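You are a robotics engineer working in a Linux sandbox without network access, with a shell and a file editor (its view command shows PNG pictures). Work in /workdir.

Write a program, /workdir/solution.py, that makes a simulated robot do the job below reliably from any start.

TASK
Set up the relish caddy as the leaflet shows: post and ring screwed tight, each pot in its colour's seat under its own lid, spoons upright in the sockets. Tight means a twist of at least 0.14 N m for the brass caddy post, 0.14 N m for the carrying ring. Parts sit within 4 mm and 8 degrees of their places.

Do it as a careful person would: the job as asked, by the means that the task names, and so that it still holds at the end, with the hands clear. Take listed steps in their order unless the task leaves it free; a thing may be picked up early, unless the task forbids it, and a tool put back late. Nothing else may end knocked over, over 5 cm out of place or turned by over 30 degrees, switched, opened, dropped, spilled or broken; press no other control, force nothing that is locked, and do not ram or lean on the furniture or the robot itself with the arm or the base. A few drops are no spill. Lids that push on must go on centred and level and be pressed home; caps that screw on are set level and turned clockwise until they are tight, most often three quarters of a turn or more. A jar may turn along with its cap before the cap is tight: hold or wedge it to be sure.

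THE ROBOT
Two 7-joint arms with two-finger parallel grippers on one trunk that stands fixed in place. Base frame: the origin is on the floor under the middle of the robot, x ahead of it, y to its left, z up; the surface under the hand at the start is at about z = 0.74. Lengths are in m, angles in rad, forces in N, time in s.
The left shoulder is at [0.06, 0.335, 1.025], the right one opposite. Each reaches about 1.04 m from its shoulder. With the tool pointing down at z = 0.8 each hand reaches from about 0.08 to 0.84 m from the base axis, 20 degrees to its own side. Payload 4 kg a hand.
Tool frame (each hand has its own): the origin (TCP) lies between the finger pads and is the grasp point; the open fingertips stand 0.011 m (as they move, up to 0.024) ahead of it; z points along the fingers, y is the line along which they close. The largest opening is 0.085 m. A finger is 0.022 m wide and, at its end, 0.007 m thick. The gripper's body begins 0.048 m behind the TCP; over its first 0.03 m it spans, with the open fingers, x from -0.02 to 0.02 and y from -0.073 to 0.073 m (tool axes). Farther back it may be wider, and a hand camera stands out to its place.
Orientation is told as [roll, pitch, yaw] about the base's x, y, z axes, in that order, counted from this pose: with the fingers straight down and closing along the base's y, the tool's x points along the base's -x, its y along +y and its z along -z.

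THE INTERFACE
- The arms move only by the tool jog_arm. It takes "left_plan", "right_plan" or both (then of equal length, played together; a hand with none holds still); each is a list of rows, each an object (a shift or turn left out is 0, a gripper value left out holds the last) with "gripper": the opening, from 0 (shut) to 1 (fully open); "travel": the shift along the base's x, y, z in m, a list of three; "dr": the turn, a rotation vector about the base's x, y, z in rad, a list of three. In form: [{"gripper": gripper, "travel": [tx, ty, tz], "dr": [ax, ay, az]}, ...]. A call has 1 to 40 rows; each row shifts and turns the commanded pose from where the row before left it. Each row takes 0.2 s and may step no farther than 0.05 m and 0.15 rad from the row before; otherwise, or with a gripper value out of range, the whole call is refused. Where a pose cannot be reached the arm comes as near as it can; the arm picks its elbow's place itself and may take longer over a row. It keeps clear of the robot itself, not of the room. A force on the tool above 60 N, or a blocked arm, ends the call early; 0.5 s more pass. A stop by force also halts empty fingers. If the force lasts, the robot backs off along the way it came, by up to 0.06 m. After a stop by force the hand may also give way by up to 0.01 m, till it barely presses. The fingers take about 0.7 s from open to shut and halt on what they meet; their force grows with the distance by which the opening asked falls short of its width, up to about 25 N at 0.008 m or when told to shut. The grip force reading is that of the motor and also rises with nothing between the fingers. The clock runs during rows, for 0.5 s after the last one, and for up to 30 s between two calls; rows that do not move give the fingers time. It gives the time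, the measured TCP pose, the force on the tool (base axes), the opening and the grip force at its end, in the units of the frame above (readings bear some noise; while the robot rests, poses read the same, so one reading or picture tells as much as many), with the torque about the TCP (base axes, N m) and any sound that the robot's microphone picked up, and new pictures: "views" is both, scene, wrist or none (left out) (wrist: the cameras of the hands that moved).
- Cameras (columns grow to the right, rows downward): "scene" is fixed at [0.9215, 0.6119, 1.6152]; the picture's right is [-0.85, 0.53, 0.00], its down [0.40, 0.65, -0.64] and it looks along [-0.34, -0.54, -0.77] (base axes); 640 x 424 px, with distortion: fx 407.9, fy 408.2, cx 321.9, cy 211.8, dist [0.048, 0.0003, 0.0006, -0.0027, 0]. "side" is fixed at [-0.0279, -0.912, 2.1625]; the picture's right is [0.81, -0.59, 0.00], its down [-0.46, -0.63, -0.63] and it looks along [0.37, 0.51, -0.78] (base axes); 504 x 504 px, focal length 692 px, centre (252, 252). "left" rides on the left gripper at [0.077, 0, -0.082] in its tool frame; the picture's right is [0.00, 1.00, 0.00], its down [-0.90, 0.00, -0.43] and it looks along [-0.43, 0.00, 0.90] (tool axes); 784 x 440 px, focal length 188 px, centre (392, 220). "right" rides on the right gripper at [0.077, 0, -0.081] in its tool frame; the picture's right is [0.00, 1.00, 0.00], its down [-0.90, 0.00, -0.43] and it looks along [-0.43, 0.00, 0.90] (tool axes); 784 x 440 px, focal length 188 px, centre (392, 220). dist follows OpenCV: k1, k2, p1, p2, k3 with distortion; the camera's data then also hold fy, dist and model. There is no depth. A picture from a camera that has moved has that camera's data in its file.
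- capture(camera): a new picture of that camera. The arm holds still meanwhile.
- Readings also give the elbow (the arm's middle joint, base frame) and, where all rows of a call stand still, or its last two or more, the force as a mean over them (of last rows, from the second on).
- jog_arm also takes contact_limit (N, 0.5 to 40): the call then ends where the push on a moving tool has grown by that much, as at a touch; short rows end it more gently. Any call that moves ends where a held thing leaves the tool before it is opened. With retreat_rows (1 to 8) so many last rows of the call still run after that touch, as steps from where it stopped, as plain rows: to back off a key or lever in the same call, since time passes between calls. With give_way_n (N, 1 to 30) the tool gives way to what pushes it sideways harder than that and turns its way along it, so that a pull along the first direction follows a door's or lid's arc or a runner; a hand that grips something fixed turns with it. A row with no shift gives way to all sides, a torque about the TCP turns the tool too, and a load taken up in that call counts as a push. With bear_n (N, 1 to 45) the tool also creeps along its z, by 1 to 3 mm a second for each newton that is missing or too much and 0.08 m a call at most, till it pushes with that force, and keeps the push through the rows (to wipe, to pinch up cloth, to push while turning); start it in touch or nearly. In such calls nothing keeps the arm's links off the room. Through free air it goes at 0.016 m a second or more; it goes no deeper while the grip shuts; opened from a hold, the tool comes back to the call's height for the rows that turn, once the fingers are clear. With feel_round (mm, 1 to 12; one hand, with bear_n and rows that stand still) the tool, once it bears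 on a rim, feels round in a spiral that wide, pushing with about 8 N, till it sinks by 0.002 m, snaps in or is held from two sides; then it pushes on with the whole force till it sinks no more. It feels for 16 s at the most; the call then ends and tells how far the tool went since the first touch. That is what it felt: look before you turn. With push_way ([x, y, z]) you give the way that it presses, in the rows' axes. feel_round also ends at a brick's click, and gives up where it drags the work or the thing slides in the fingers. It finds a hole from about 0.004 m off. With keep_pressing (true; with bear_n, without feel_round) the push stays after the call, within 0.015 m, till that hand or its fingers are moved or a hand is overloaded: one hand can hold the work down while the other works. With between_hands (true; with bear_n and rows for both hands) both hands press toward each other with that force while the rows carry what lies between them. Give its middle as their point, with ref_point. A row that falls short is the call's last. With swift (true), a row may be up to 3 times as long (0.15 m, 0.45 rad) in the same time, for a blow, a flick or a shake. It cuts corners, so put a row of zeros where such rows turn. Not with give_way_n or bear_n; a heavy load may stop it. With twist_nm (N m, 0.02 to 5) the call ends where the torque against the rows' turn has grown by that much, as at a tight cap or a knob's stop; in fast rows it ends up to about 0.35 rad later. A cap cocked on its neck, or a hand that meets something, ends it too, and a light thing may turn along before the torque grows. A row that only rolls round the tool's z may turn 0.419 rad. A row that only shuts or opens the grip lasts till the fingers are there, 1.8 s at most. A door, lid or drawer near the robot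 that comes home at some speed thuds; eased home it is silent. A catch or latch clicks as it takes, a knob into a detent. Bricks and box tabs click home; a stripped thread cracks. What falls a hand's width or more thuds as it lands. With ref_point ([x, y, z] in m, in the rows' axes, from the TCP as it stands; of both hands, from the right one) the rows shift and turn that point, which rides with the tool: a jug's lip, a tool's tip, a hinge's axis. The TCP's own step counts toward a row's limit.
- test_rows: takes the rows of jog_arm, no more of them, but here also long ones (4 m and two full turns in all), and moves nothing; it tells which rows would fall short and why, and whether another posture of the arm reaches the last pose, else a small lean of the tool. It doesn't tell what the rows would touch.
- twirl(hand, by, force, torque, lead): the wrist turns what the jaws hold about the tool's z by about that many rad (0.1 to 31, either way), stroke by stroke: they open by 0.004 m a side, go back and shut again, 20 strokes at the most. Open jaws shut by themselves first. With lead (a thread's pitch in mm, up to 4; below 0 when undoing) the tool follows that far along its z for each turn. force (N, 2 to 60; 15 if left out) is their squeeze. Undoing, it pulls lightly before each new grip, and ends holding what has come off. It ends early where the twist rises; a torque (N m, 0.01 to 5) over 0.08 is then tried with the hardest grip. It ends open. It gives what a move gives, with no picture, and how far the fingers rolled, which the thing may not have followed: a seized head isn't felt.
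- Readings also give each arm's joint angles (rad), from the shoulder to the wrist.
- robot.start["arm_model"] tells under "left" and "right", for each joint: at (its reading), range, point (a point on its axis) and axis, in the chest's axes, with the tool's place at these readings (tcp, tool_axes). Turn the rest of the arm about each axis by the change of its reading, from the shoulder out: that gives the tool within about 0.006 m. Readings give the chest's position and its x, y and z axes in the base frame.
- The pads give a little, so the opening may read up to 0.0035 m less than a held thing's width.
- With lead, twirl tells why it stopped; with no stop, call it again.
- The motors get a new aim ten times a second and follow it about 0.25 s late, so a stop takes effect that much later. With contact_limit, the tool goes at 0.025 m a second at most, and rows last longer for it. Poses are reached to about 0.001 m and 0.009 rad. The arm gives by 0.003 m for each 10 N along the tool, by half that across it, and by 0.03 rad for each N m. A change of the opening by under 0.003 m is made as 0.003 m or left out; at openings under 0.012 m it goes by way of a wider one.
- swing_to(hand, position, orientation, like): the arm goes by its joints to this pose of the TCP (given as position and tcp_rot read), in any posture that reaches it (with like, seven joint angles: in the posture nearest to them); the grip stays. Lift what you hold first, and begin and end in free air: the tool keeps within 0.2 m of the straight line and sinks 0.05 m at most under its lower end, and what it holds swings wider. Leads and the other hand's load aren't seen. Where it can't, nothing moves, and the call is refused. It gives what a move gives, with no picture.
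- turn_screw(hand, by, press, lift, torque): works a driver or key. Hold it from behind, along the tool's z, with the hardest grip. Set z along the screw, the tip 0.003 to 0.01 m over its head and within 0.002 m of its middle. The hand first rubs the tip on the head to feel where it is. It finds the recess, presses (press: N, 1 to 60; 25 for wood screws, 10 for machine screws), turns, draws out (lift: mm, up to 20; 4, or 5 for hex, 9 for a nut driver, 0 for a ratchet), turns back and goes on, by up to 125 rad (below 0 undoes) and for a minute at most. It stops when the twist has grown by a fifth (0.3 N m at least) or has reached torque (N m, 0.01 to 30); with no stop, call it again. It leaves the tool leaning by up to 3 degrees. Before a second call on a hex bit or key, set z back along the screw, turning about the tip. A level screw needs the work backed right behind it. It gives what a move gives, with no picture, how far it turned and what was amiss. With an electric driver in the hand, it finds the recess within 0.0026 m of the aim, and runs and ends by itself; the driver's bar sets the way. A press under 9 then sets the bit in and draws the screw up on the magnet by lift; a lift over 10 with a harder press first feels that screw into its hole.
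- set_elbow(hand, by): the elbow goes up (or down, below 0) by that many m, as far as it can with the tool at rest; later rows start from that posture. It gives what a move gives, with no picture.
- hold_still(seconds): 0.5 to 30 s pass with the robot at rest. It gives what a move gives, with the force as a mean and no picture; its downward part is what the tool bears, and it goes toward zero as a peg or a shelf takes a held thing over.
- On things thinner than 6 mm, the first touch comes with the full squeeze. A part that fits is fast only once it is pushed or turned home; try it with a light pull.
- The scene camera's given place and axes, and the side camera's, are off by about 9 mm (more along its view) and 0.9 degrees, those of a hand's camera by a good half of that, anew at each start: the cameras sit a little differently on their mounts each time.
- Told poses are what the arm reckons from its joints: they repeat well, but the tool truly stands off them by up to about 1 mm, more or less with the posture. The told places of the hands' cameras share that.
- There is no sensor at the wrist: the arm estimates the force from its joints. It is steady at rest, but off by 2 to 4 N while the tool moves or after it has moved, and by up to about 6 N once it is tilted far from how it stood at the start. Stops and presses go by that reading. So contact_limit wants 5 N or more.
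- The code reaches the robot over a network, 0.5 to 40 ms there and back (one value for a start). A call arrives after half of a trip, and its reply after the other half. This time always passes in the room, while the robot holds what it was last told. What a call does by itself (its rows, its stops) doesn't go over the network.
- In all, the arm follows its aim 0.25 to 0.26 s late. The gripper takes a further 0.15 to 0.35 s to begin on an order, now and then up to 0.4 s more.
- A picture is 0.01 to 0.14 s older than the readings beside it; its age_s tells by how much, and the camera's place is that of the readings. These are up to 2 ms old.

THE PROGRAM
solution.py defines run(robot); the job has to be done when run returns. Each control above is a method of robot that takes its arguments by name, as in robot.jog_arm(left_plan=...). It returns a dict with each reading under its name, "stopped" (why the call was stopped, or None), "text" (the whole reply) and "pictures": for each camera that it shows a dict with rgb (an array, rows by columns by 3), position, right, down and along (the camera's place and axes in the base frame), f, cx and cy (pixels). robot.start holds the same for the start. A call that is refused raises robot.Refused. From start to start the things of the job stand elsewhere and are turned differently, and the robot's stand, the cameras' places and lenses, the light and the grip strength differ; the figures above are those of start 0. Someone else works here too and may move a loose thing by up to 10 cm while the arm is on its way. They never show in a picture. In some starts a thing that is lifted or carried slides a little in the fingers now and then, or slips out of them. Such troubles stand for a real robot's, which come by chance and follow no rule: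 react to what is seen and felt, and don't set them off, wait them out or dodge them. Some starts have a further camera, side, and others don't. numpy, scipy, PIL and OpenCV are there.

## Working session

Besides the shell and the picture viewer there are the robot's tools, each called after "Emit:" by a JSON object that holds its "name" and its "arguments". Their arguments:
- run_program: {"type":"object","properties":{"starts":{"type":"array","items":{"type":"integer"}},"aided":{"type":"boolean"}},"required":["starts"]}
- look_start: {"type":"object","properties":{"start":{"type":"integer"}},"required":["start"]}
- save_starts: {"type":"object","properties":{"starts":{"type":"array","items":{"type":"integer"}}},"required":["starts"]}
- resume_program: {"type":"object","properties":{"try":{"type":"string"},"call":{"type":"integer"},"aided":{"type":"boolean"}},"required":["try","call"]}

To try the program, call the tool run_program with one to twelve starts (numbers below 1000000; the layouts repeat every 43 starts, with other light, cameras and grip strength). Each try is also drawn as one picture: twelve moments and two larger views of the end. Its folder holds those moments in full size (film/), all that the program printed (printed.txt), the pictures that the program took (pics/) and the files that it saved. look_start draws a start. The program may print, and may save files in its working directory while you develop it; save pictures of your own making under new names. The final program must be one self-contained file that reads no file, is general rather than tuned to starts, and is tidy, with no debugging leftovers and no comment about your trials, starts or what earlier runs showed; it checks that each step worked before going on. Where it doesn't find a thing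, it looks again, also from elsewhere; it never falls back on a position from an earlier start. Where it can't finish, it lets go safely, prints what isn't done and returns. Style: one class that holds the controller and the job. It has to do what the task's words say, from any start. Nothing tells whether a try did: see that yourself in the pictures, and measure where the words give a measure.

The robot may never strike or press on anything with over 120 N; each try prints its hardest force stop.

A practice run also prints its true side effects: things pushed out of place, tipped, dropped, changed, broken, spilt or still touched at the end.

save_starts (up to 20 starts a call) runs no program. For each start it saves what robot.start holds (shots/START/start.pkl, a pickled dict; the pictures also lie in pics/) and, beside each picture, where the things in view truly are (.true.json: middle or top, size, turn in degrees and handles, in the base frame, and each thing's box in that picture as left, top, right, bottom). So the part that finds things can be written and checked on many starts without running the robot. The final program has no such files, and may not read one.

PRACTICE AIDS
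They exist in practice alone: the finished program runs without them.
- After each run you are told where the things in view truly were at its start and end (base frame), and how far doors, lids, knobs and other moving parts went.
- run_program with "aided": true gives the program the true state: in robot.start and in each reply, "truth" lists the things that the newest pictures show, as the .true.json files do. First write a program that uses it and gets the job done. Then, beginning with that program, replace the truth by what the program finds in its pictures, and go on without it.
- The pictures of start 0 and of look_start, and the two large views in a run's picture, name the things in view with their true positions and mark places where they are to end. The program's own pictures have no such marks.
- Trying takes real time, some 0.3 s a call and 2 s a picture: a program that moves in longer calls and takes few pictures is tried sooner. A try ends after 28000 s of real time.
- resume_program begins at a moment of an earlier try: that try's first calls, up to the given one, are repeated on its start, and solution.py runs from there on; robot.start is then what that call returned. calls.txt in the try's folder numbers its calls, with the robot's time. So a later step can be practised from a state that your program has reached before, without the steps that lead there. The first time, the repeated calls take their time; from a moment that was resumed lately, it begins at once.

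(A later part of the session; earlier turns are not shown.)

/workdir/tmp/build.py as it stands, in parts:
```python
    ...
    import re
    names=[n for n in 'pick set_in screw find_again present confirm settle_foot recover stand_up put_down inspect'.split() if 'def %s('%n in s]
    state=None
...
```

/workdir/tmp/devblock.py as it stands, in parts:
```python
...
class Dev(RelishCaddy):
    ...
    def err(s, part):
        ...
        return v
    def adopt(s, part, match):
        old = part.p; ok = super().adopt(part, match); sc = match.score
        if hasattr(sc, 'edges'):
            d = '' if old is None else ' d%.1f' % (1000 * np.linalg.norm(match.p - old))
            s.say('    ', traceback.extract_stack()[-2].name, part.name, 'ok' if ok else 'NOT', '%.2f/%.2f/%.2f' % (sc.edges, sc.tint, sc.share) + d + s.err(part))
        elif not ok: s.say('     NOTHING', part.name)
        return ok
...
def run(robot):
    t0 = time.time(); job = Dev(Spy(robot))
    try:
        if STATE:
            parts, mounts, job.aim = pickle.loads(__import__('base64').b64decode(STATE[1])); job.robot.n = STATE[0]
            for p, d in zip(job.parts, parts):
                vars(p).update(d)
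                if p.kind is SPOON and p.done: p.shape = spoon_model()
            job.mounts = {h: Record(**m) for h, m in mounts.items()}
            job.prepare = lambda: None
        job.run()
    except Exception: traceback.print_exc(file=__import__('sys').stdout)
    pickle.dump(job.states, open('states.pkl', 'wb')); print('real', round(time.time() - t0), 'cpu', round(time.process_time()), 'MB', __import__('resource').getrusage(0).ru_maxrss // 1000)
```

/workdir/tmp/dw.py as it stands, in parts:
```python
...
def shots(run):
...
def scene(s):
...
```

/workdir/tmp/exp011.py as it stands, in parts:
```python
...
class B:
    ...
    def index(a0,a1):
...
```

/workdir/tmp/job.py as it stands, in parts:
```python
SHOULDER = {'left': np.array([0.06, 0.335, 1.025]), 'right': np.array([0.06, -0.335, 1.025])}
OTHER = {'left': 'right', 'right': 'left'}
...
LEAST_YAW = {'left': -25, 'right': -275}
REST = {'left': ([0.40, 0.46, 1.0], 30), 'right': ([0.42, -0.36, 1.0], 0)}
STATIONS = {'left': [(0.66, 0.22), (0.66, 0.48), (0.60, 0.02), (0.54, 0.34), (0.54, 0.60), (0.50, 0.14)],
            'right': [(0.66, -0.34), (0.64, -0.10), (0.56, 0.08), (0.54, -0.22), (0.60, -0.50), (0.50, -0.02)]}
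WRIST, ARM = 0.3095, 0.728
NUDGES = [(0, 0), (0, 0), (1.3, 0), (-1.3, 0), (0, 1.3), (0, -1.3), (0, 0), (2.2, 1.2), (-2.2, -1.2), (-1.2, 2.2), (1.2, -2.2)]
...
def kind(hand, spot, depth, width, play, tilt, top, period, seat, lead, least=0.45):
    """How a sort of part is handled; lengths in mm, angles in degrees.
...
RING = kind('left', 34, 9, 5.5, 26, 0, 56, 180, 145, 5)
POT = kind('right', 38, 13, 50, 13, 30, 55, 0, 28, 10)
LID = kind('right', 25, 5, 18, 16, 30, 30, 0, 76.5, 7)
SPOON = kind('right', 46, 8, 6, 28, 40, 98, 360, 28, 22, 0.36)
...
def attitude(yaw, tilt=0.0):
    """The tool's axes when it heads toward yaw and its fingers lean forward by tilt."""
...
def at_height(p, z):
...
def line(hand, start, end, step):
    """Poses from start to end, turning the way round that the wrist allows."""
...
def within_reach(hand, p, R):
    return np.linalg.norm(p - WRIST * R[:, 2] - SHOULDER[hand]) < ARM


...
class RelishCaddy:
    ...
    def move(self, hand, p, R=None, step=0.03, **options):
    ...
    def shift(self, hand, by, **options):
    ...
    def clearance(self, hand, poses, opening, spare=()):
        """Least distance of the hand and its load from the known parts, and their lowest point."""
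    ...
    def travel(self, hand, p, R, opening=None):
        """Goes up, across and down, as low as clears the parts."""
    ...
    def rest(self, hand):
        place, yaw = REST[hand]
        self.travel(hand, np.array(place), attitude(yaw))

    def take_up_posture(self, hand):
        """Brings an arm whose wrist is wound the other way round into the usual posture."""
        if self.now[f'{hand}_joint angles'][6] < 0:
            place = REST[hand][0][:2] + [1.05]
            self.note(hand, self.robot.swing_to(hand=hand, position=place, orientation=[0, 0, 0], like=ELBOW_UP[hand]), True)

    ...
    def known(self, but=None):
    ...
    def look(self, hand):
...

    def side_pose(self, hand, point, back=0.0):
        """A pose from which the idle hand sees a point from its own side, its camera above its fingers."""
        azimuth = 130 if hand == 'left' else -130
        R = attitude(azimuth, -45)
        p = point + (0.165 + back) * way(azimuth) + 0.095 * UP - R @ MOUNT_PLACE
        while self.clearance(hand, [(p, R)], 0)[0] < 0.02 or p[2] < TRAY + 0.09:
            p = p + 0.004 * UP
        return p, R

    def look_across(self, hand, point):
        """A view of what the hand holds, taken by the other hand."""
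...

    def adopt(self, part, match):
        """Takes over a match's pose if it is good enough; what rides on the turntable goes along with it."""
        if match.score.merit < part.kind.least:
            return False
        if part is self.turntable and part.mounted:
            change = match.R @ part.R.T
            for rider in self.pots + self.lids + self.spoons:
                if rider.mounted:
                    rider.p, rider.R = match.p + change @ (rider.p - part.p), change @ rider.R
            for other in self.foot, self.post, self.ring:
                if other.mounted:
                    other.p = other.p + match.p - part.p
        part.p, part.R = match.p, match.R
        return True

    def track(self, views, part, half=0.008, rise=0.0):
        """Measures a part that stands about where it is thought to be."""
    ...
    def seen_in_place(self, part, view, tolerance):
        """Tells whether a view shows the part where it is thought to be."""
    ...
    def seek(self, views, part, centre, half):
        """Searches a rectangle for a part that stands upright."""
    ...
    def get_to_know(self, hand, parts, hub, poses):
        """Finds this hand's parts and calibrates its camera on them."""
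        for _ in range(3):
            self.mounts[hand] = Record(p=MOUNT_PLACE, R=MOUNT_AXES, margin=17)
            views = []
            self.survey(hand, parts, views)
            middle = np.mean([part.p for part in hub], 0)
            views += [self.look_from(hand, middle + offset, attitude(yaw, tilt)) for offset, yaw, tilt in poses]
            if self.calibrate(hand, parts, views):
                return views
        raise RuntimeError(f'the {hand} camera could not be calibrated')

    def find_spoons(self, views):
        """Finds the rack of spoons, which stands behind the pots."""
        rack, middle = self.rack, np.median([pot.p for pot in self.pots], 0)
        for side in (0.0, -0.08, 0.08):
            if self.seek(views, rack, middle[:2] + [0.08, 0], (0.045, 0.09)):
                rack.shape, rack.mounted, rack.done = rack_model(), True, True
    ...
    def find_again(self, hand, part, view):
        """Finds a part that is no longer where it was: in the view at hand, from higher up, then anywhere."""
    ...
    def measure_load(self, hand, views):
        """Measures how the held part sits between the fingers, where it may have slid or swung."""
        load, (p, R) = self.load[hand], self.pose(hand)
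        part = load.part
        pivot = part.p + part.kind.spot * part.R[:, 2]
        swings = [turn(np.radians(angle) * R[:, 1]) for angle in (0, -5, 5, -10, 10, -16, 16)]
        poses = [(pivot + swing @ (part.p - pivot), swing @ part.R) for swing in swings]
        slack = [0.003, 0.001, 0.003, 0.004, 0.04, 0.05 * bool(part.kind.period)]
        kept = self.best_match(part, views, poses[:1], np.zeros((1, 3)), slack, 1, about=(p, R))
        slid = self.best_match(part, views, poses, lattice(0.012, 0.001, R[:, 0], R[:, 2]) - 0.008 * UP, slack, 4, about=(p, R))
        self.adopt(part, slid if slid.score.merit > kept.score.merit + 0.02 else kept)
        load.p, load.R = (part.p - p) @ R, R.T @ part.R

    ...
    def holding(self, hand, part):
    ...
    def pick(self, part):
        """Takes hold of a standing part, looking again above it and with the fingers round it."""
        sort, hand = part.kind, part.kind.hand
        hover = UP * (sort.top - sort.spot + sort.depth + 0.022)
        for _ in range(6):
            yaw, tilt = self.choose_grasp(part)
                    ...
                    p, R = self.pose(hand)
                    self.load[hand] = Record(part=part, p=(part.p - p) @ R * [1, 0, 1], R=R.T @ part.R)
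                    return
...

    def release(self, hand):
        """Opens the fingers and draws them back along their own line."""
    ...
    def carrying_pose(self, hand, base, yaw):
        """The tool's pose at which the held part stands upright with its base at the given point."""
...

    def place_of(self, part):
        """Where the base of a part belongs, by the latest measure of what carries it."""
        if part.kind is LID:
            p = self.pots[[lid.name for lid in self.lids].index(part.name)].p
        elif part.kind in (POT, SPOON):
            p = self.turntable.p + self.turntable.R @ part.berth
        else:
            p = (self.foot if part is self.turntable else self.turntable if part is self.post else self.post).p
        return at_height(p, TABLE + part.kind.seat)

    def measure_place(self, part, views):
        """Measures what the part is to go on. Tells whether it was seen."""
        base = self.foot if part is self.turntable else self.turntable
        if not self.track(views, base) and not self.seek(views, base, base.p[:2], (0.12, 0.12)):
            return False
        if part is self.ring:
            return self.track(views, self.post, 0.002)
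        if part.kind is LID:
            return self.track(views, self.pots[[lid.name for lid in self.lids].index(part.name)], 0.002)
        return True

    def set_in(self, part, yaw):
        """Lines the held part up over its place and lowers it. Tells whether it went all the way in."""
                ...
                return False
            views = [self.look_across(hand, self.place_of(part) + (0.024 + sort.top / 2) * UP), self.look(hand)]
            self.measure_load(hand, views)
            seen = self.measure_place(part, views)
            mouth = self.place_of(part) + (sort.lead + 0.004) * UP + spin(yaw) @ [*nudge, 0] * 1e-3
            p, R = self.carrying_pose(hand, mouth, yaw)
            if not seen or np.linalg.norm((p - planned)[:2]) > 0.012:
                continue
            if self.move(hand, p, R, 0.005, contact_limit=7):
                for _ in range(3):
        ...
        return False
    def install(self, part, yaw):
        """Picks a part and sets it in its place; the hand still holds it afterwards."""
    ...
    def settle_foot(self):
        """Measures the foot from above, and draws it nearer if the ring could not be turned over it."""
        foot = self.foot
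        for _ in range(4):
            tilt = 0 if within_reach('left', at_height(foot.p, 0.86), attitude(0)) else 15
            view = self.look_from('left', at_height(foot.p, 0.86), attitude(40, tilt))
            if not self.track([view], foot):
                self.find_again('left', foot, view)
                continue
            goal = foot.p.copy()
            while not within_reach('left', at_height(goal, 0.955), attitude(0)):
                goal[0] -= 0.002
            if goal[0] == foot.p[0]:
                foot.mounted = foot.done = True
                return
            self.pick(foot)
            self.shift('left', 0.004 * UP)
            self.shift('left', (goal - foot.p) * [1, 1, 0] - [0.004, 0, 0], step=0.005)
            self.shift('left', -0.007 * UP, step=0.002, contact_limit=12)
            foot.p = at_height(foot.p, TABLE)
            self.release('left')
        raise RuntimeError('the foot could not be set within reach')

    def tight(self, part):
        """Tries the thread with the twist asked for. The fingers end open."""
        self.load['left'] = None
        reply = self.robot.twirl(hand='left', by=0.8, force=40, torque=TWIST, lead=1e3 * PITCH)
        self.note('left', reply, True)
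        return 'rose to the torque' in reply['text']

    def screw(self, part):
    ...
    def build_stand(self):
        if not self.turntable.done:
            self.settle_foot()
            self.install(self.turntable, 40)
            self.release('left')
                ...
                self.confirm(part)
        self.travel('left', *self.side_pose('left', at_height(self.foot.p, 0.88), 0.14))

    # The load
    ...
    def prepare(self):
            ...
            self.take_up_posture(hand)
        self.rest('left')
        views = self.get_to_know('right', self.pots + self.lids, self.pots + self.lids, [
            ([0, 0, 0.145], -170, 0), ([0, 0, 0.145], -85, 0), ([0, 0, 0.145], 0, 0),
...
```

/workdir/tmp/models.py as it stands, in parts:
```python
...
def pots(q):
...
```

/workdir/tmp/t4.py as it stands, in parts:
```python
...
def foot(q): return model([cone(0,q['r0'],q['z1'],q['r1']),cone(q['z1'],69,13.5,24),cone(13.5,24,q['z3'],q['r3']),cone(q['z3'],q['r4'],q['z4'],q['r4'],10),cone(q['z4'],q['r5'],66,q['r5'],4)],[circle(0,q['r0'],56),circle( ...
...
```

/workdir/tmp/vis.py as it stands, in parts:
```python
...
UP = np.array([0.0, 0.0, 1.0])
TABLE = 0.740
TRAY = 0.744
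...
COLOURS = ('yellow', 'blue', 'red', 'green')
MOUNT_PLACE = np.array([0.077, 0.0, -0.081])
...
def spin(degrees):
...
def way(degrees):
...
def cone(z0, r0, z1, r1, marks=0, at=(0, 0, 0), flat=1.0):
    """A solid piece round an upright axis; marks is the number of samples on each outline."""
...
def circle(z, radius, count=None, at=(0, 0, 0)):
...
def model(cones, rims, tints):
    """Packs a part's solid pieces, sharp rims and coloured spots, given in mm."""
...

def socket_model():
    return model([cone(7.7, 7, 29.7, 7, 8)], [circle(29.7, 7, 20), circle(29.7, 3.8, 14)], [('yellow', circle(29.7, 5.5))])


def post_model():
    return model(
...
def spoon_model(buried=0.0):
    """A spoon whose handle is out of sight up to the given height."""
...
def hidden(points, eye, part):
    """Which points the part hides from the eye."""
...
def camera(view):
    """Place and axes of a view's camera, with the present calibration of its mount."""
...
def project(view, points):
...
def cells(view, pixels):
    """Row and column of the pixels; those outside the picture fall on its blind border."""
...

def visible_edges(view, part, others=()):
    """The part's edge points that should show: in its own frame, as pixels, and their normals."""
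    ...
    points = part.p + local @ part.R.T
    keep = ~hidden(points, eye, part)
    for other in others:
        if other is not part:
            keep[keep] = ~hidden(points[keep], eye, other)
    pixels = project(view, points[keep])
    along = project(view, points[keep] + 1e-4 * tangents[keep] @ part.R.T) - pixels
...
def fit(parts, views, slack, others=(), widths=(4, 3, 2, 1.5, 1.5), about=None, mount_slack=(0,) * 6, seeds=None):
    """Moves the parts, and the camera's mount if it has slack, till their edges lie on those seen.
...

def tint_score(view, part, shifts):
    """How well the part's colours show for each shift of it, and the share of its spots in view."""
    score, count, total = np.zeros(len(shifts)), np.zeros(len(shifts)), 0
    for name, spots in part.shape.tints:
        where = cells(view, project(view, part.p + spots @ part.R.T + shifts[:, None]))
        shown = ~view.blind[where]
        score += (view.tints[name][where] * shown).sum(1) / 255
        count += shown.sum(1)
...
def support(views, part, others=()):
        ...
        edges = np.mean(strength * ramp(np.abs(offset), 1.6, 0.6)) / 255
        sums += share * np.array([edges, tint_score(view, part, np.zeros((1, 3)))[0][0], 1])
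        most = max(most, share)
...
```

View /workdir/tmp/a.png

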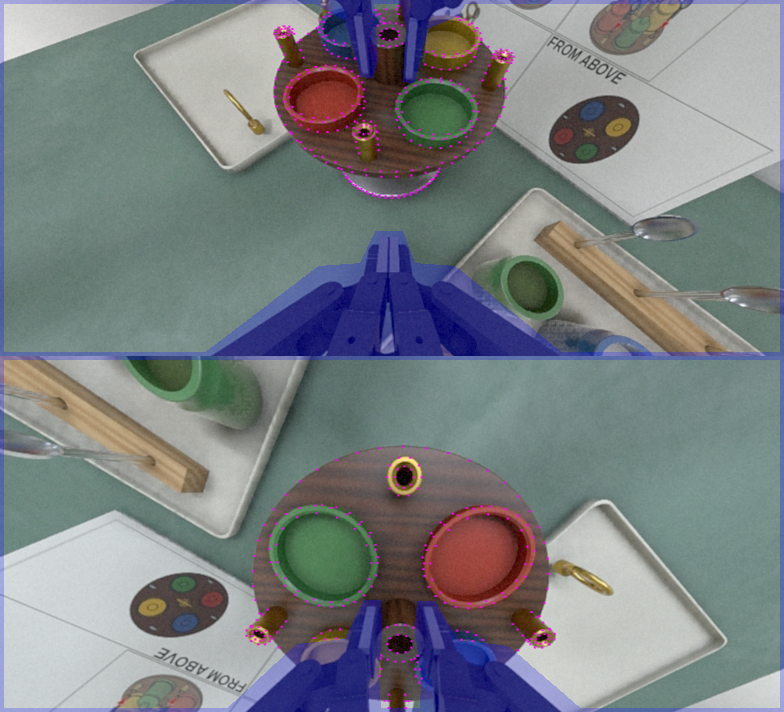

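```bash
cd /workdir; cp tmp/job.py tmp/job_v16.py; cp tmp/vis.py tmp/vis_v16.py
python3 - <<'E'
import re
p='/workdir/tmp/vis.py'; s=open(p).read()
s=s.replace('''def socket_model():
    return model([cone(7.7, 7, 29.7, 7, 8)], [circle(29.7, 7, 20), circle(29.7, 3.8, 14)], [('yellow', circle(29.7, 5.5))])


''','')
s=s.replace('''def tint_score(view, part, shifts):
    """How well the part's colours show for each shift of it, and the share of its spots in view."""
    score, count, total = np.zeros(len(shifts)), np.zeros(len(shifts)), 0
    for name, spots in part.shape.tints:
        where = cells(view, project(view, part.p + spots @ part.R.T + shifts[:, None]))
        shown = ~view.blind[where]
''','''def tint_score(view, part, shifts, others=()):
    """How well the part's colours show for each shift of it, and the share of its spots in view."""
    score, count, total = np.zeros(len(shifts)), np.zeros(len(shifts)), 0
    for name, spots in part.shape.tints:
        points = part.p + spots @ part.R.T
        where = cells(view, project(view, points + shifts[:, None]))
        shown = ~view.blind[where] & uncovered(view, points, part, others)
''')
s=s.replace('''def visible_edges(view, part, others=()):''','''def uncovered(view, points, part, others):
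    """Which points of a part are not hidden by any other part."""
    eye, keep = camera(view)[0], np.ones(len(points), bool)
    for other in others:
        if other is not part:
            keep[keep] = ~hidden(points[keep], eye, other)
    return keep


def visible_edges(view, part, others=()):''')
s=s.replace('''    keep = ~hidden(points, eye, part)
    for other in others:
        if other is not part:
            keep[keep] = ~hidden(points[keep], eye, other)
''','''    keep = ~hidden(points, eye, part) & uncovered(view, points, part, others)
''')
s=s.replace("tint_score(view, part, np.zeros((1, 3)))[0][0], 1])","tint_score(view, part, np.zeros((1, 3)), others)[0][0], 1])")
open(p,'w').write(s)

p='/workdir/tmp/job.py'; s=open(p).read()
def rep(a,b):
    global s
    assert s.count(a)==1,(s.count(a),a)
    s=s.replace(a,b)
rep("REST = {'left': ([0.40, 0.46, 1.0], 30), 'right': ([0.42, -0.36, 1.0], 0)}","REST = {'left': ([0.52, 0.52, 0.98], 130), 'right': ([0.52, -0.27, 0.98], -130)}")
rep("WRIST, ARM = 0.3095, 0.728","WRIST, ARM_FOLDED, ARM_STRETCHED = 0.3095, 0.28, 0.728")
rep("return np.linalg.norm(p - WRIST * R[:, 2] - SHOULDER[hand]) < ARM","return ARM_FOLDED < np.linalg.norm(p - WRIST * R[:, 2] - SHOULDER[hand]) < ARM_STRETCHED")
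rep("self.travel(hand, np.array(place), attitude(yaw))","self.travel(hand, np.array(place), attitude(yaw, -45))")
rep("place = REST[hand][0][:2] + [1.05]","place = (SHOULDER[hand] + [0.36, 0, 0.025]).tolist()")
rep('''    def side_pose(self, hand, point, back=0.0):
        """A pose from which the idle hand sees a point from its own side, its camera above its fingers."""
        azimuth = 130 if hand == 'left' else -130
        R = attitude(azimuth, -45)
        p = point + (0.165 + back) * way(azimuth) + 0.095 * UP - R @ MOUNT_PLACE
        while self.clearance(hand, [(p, R)], 0)[0] < 0.02 or p[2] < TRAY + 0.09:
            p = p + 0.004 * UP
        return p, R
''','''    def side_pose(self, hand, point):
        """A pose from which the idle hand sees a point from its own side, its camera above its fingers."""
        for azimuth in np.sign(REST[hand][1]) * np.array([130, 115, 145, 100, 85]):
            R = attitude(azimuth, -45)
            p = point + 0.165 * way(azimuth) + 0.095 * UP - R @ MOUNT_PLACE
            while self.clearance(hand, [(p, R)], 0)[0] < 0.02 or p[2] < TRAY + 0.09:
                p = p + 0.004 * UP
            if within_reach(hand, p, R):
                break
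        return p, R
''')
rep('''    def adopt(self, part, match):
        """Takes over a match's pose if it is good enough; what rides on the turntable goes along with it."""
        if match.score.merit < part.kind.least:''','''    def adopt(self, part, match, strictness=1.0):
        """Takes over a match's pose if it is good enough; what rides on the turntable goes along with it."""
        if match.score.merit < strictness * part.kind.least:''')
rep("self.adopt(part, slid if slid.score.merit > kept.score.merit + 0.02 else kept)","self.adopt(part, slid if slid.score.merit > kept.score.merit + 0.02 else kept, 0.7)")
rep('''    def measure_place(self, part, views):
        """Measures what the part is to go on. Tells whether it was seen."""
        base = self.foot if part is self.turntable else self.turntable
        if not self.track(views, base) and not self.seek(views, base, base.p[:2], (0.12, 0.12)):
            return False
        if part is self.ring:
            return self.track(views, self.post, 0.002)
        if part.kind is LID:
            return self.track(views, self.pots[[lid.name for lid in self.lids].index(part.name)], 0.002)
        return True
''','''    def measure_place(self, part, own, across):
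        """Measures what the part is to go on, and brings the other hand's view in line. Tells whether it was seen."""
        table = self.turntable
        if part is table:
            return self.seen_in_place(self.foot, across, 0.006)
        if not self.track([own], table) and not self.seek([own, across], table, table.p[:2], (0.12, 0.12)):
            return False
        across.mount = Record(**vars(across.mount))
        fit([table], [across], [0] * 6, self.known(), mount_slack=[0.002] * 3 + [0.003] * 3)
        if part.kind in (RING, LID):
            self.track([own, across], self.carrier(part), 0.002)
        return True
''')
rep('''    def place_of(self, part):
        """Where the base of a part belongs, by the latest measure of what carries it."""
        if part.kind is LID:
            p = self.pots[[lid.name for lid in self.lids].index(part.name)].p
        elif part.kind in (POT, SPOON):
            p = self.turntable.p + self.turntable.R @ part.berth
        else:
            p = (self.foot if part is self.turntable else self.turntable if part is self.post else self.post).p
        return at_height(p, TABLE + part.kind.seat)
''','''    def carrier(self, part):
        """The part that this one goes on."""
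        if part.kind is LID:
            return self.pots[COLOURS.index(part.name.split()[0])]
        return self.foot if part is self.turntable else self.post if part is self.ring else self.turntable

    def place_of(self, part):
        """Where the base of a part belongs, by the latest measure of what carries it."""
        base = self.carrier(part)
        return at_height(base.p + base.R @ part.berth * (base is self.turntable), TABLE + part.kind.seat)
''')
rep('''            views = [self.look_across(hand, self.place_of(part) + (0.024 + sort.top / 2) * UP), self.look(hand)]
            self.measure_load(hand, views)
            seen = self.measure_place(part, views)
            mouth = self.place_of(part) + (sort.lead + 0.004) * UP + spin(yaw) @ [*nudge, 0] * 1e-3
            p, R = self.carrying_pose(hand, mouth, yaw)
            if not seen or np.linalg.norm((p - planned)[:2]) > 0.012:
                continue
''','''            across, own = self.look_across(hand, self.place_of(part) + (0.024 + sort.top / 2) * UP), self.look(hand)
            if not self.measure_place(part, own, across):
                return False
            self.measure_load(hand, [own, across])
            mouth = self.place_of(part) + (sort.lead + 0.004) * UP + spin(yaw) @ [*nudge, 0] * 1e-3
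            p, R = self.carrying_pose(hand, mouth, yaw)
            if np.linalg.norm((p - planned)[:2]) > 0.012:
                self.rest(OTHER[hand])
                continue
''')
rep('''        for _ in range(3):
            self.pick(part)
            if part.kind is SPOON:
                part.shape = spoon_model()
            self.shift(hand, 0.03 * UP, step=0.01)
            seated = self.set_in(part, yaw)
            self.travel(OTHER[hand], *self.side_pose(OTHER[hand], at_height(self.foot.p, 0.88), 0.14))
            if seated:
                return
            if self.holding(hand, part):
                raise RuntimeError(f'the {part.name} does not go into its place')
            self.load[hand] = None
            self.find_again(hand, part, self.look(hand))
        raise RuntimeError(f'the {part.name} keeps slipping from the fingers')
''','''        for _ in range(4):
            if part is self.turntable:
                self.settle_foot()
            self.pick(part)
            if part.kind is SPOON:
                part.shape = spoon_model()
            self.shift(hand, 0.03 * UP, step=0.01)
            seated = self.set_in(part, yaw)
            self.rest(OTHER[hand])
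            if seated:
                return
            if self.holding(hand, part):
                self.put_back(hand)
            else:
                self.load[hand] = None
                self.find_again(hand, part, self.look(hand))
        raise RuntimeError(f'the {part.name} does not go into its place')

    def put_back(self, hand):
        """Sets the held part down where it was taken from."""
        load = self.load[hand]
        home, yaw = load.origin
        self.travel(hand, *self.carrying_pose(hand, home + (load.part.kind.lead / 2 + 0.02) * UP, yaw))
        self.move(hand, *self.carrying_pose(hand, home - 0.005 * UP, yaw), 0.004, contact_limit=8)
        load.part.p = at_height(load.part.p, home[2])
        self.release(hand)
''')
rep("self.load[hand] = Record(part=part, p=(part.p - p) @ R * [1, 0, 1], R=R.T @ part.R)","self.load[hand] = Record(part=part, p=(part.p - p) @ R * [1, 0, 1], R=R.T @ part.R, origin=(part.p, yaw))")
rep('''            self.settle_foot()
            self.install(self.turntable, 40)''','''            self.install(self.turntable, 40)''')
rep("        self.travel('left', *self.side_pose('left', at_height(self.foot.p, 0.88), 0.14))\n","        self.rest('left')\n")
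rep("        foot = self.foot\n        for _ in range(4):","        foot = self.foot\n        foot.mounted = False\n        for _ in range(4):")
open(p,'w').write(s)
p='/workdir/tmp/devblock.py'; s=open(p).read()
rep('''    def adopt(s, part, match):
        old = part.p; ok = super().adopt(part, match); sc = match.score''','''    def adopt(s, part, match, *a):
        old = part.p; ok = super().adopt(part, match, *a); sc = match.score''')
rep("    pickle.dump(job.states, open('states.pkl', 'wb')); print(","    pickle.dump(job.states, open('states.pkl', 'wb')); print(' \\n' * 0 + '.' * 0, end=''); print(")
open(p,'w').write(s)
E
sed -i "s/put_down inspect/put_back put_down inspect/" tmp/build.py
python3 tmp/build.py dev; python3 -c "import solution"; cd tmp; cat > t8.py <<'E'
from dw import *
import glob,os
for r in sorted(glob.glob('/workdir/runs/016*')):
    r=os.path.basename(r); S=shots(r)
    for n,s in list(S.items()):
        if s['hand']=='right' and s['loads']['left']:
            job,v=scene(s)
            job.report=lambda part,m: print(r,n,vars(m.score),np.round(1000*(m.p-part.p),1),err(v,part))
            print(job.seen_in_place(job.foot,v,.006)); break
E
python3 t8.py
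```

```text
016_start2 42 {'edges': np.float64(0.6553293473772468), 'tint': np.float64(0.9777777777777779), 'share': np.float64(0.325), 'merit': np.float64(0.6553293473772468)} [-0.9 -0.6  0. ] [-0.2 -0.2  0.5 -0. ]
True
016_start20 42 {'edges': np.float64(0.13635154098800986), 'tint': np.float64(0.9777777777777779), 'share': np.float64(0.33613445378151263), 'merit': np.float64(0.13635154098800986)} [-3.4 -4.6  0. ] [53.5 39.8  0.5 -0. ]
False
016_start27 44 {'edges': np.float64(0.7244306397261882), 'tint': np.float64(0.9599999999999999), 'share': np.float64(0.2809917355371901), 'merit': np.float64(0.6693499629866764)} [ 2.9 -0.9  0. ] [-0.7  0.6  0.5  0. ]
True
016_start30 42 {'edges': np.float64(0.7552513084468284), 'tint': np.float64(0.7545098039215686), 'share': np.float64(0.23333333333333334), 'merit': np.float64(0.5538509595276743)} [2.3 0.4 0. ] [ 0.3 -1.   0.5 -0. ]
True
016_start35 42 {'edges': np.float64(0.6835477936200138), 'tint': np.float64(0.9714285714285714), 'share': np.float64(0.30833333333333335), 'merit': np.float64(0.6835477936200138)} [1.4 1.3 0. ] [-0.3  0.   0.5  0. ]
True
016_start9 42 {'edges': np.float64(0.6316560166935025), 'tint': np.float64(0.9714285714285714), 'share': np.float64(0.30833333333333335), 'merit': np.float64(0.6316560166935025)} [-0.  1.  0.] [ 0.1 -0.1  0.5 -0. ]
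True
```

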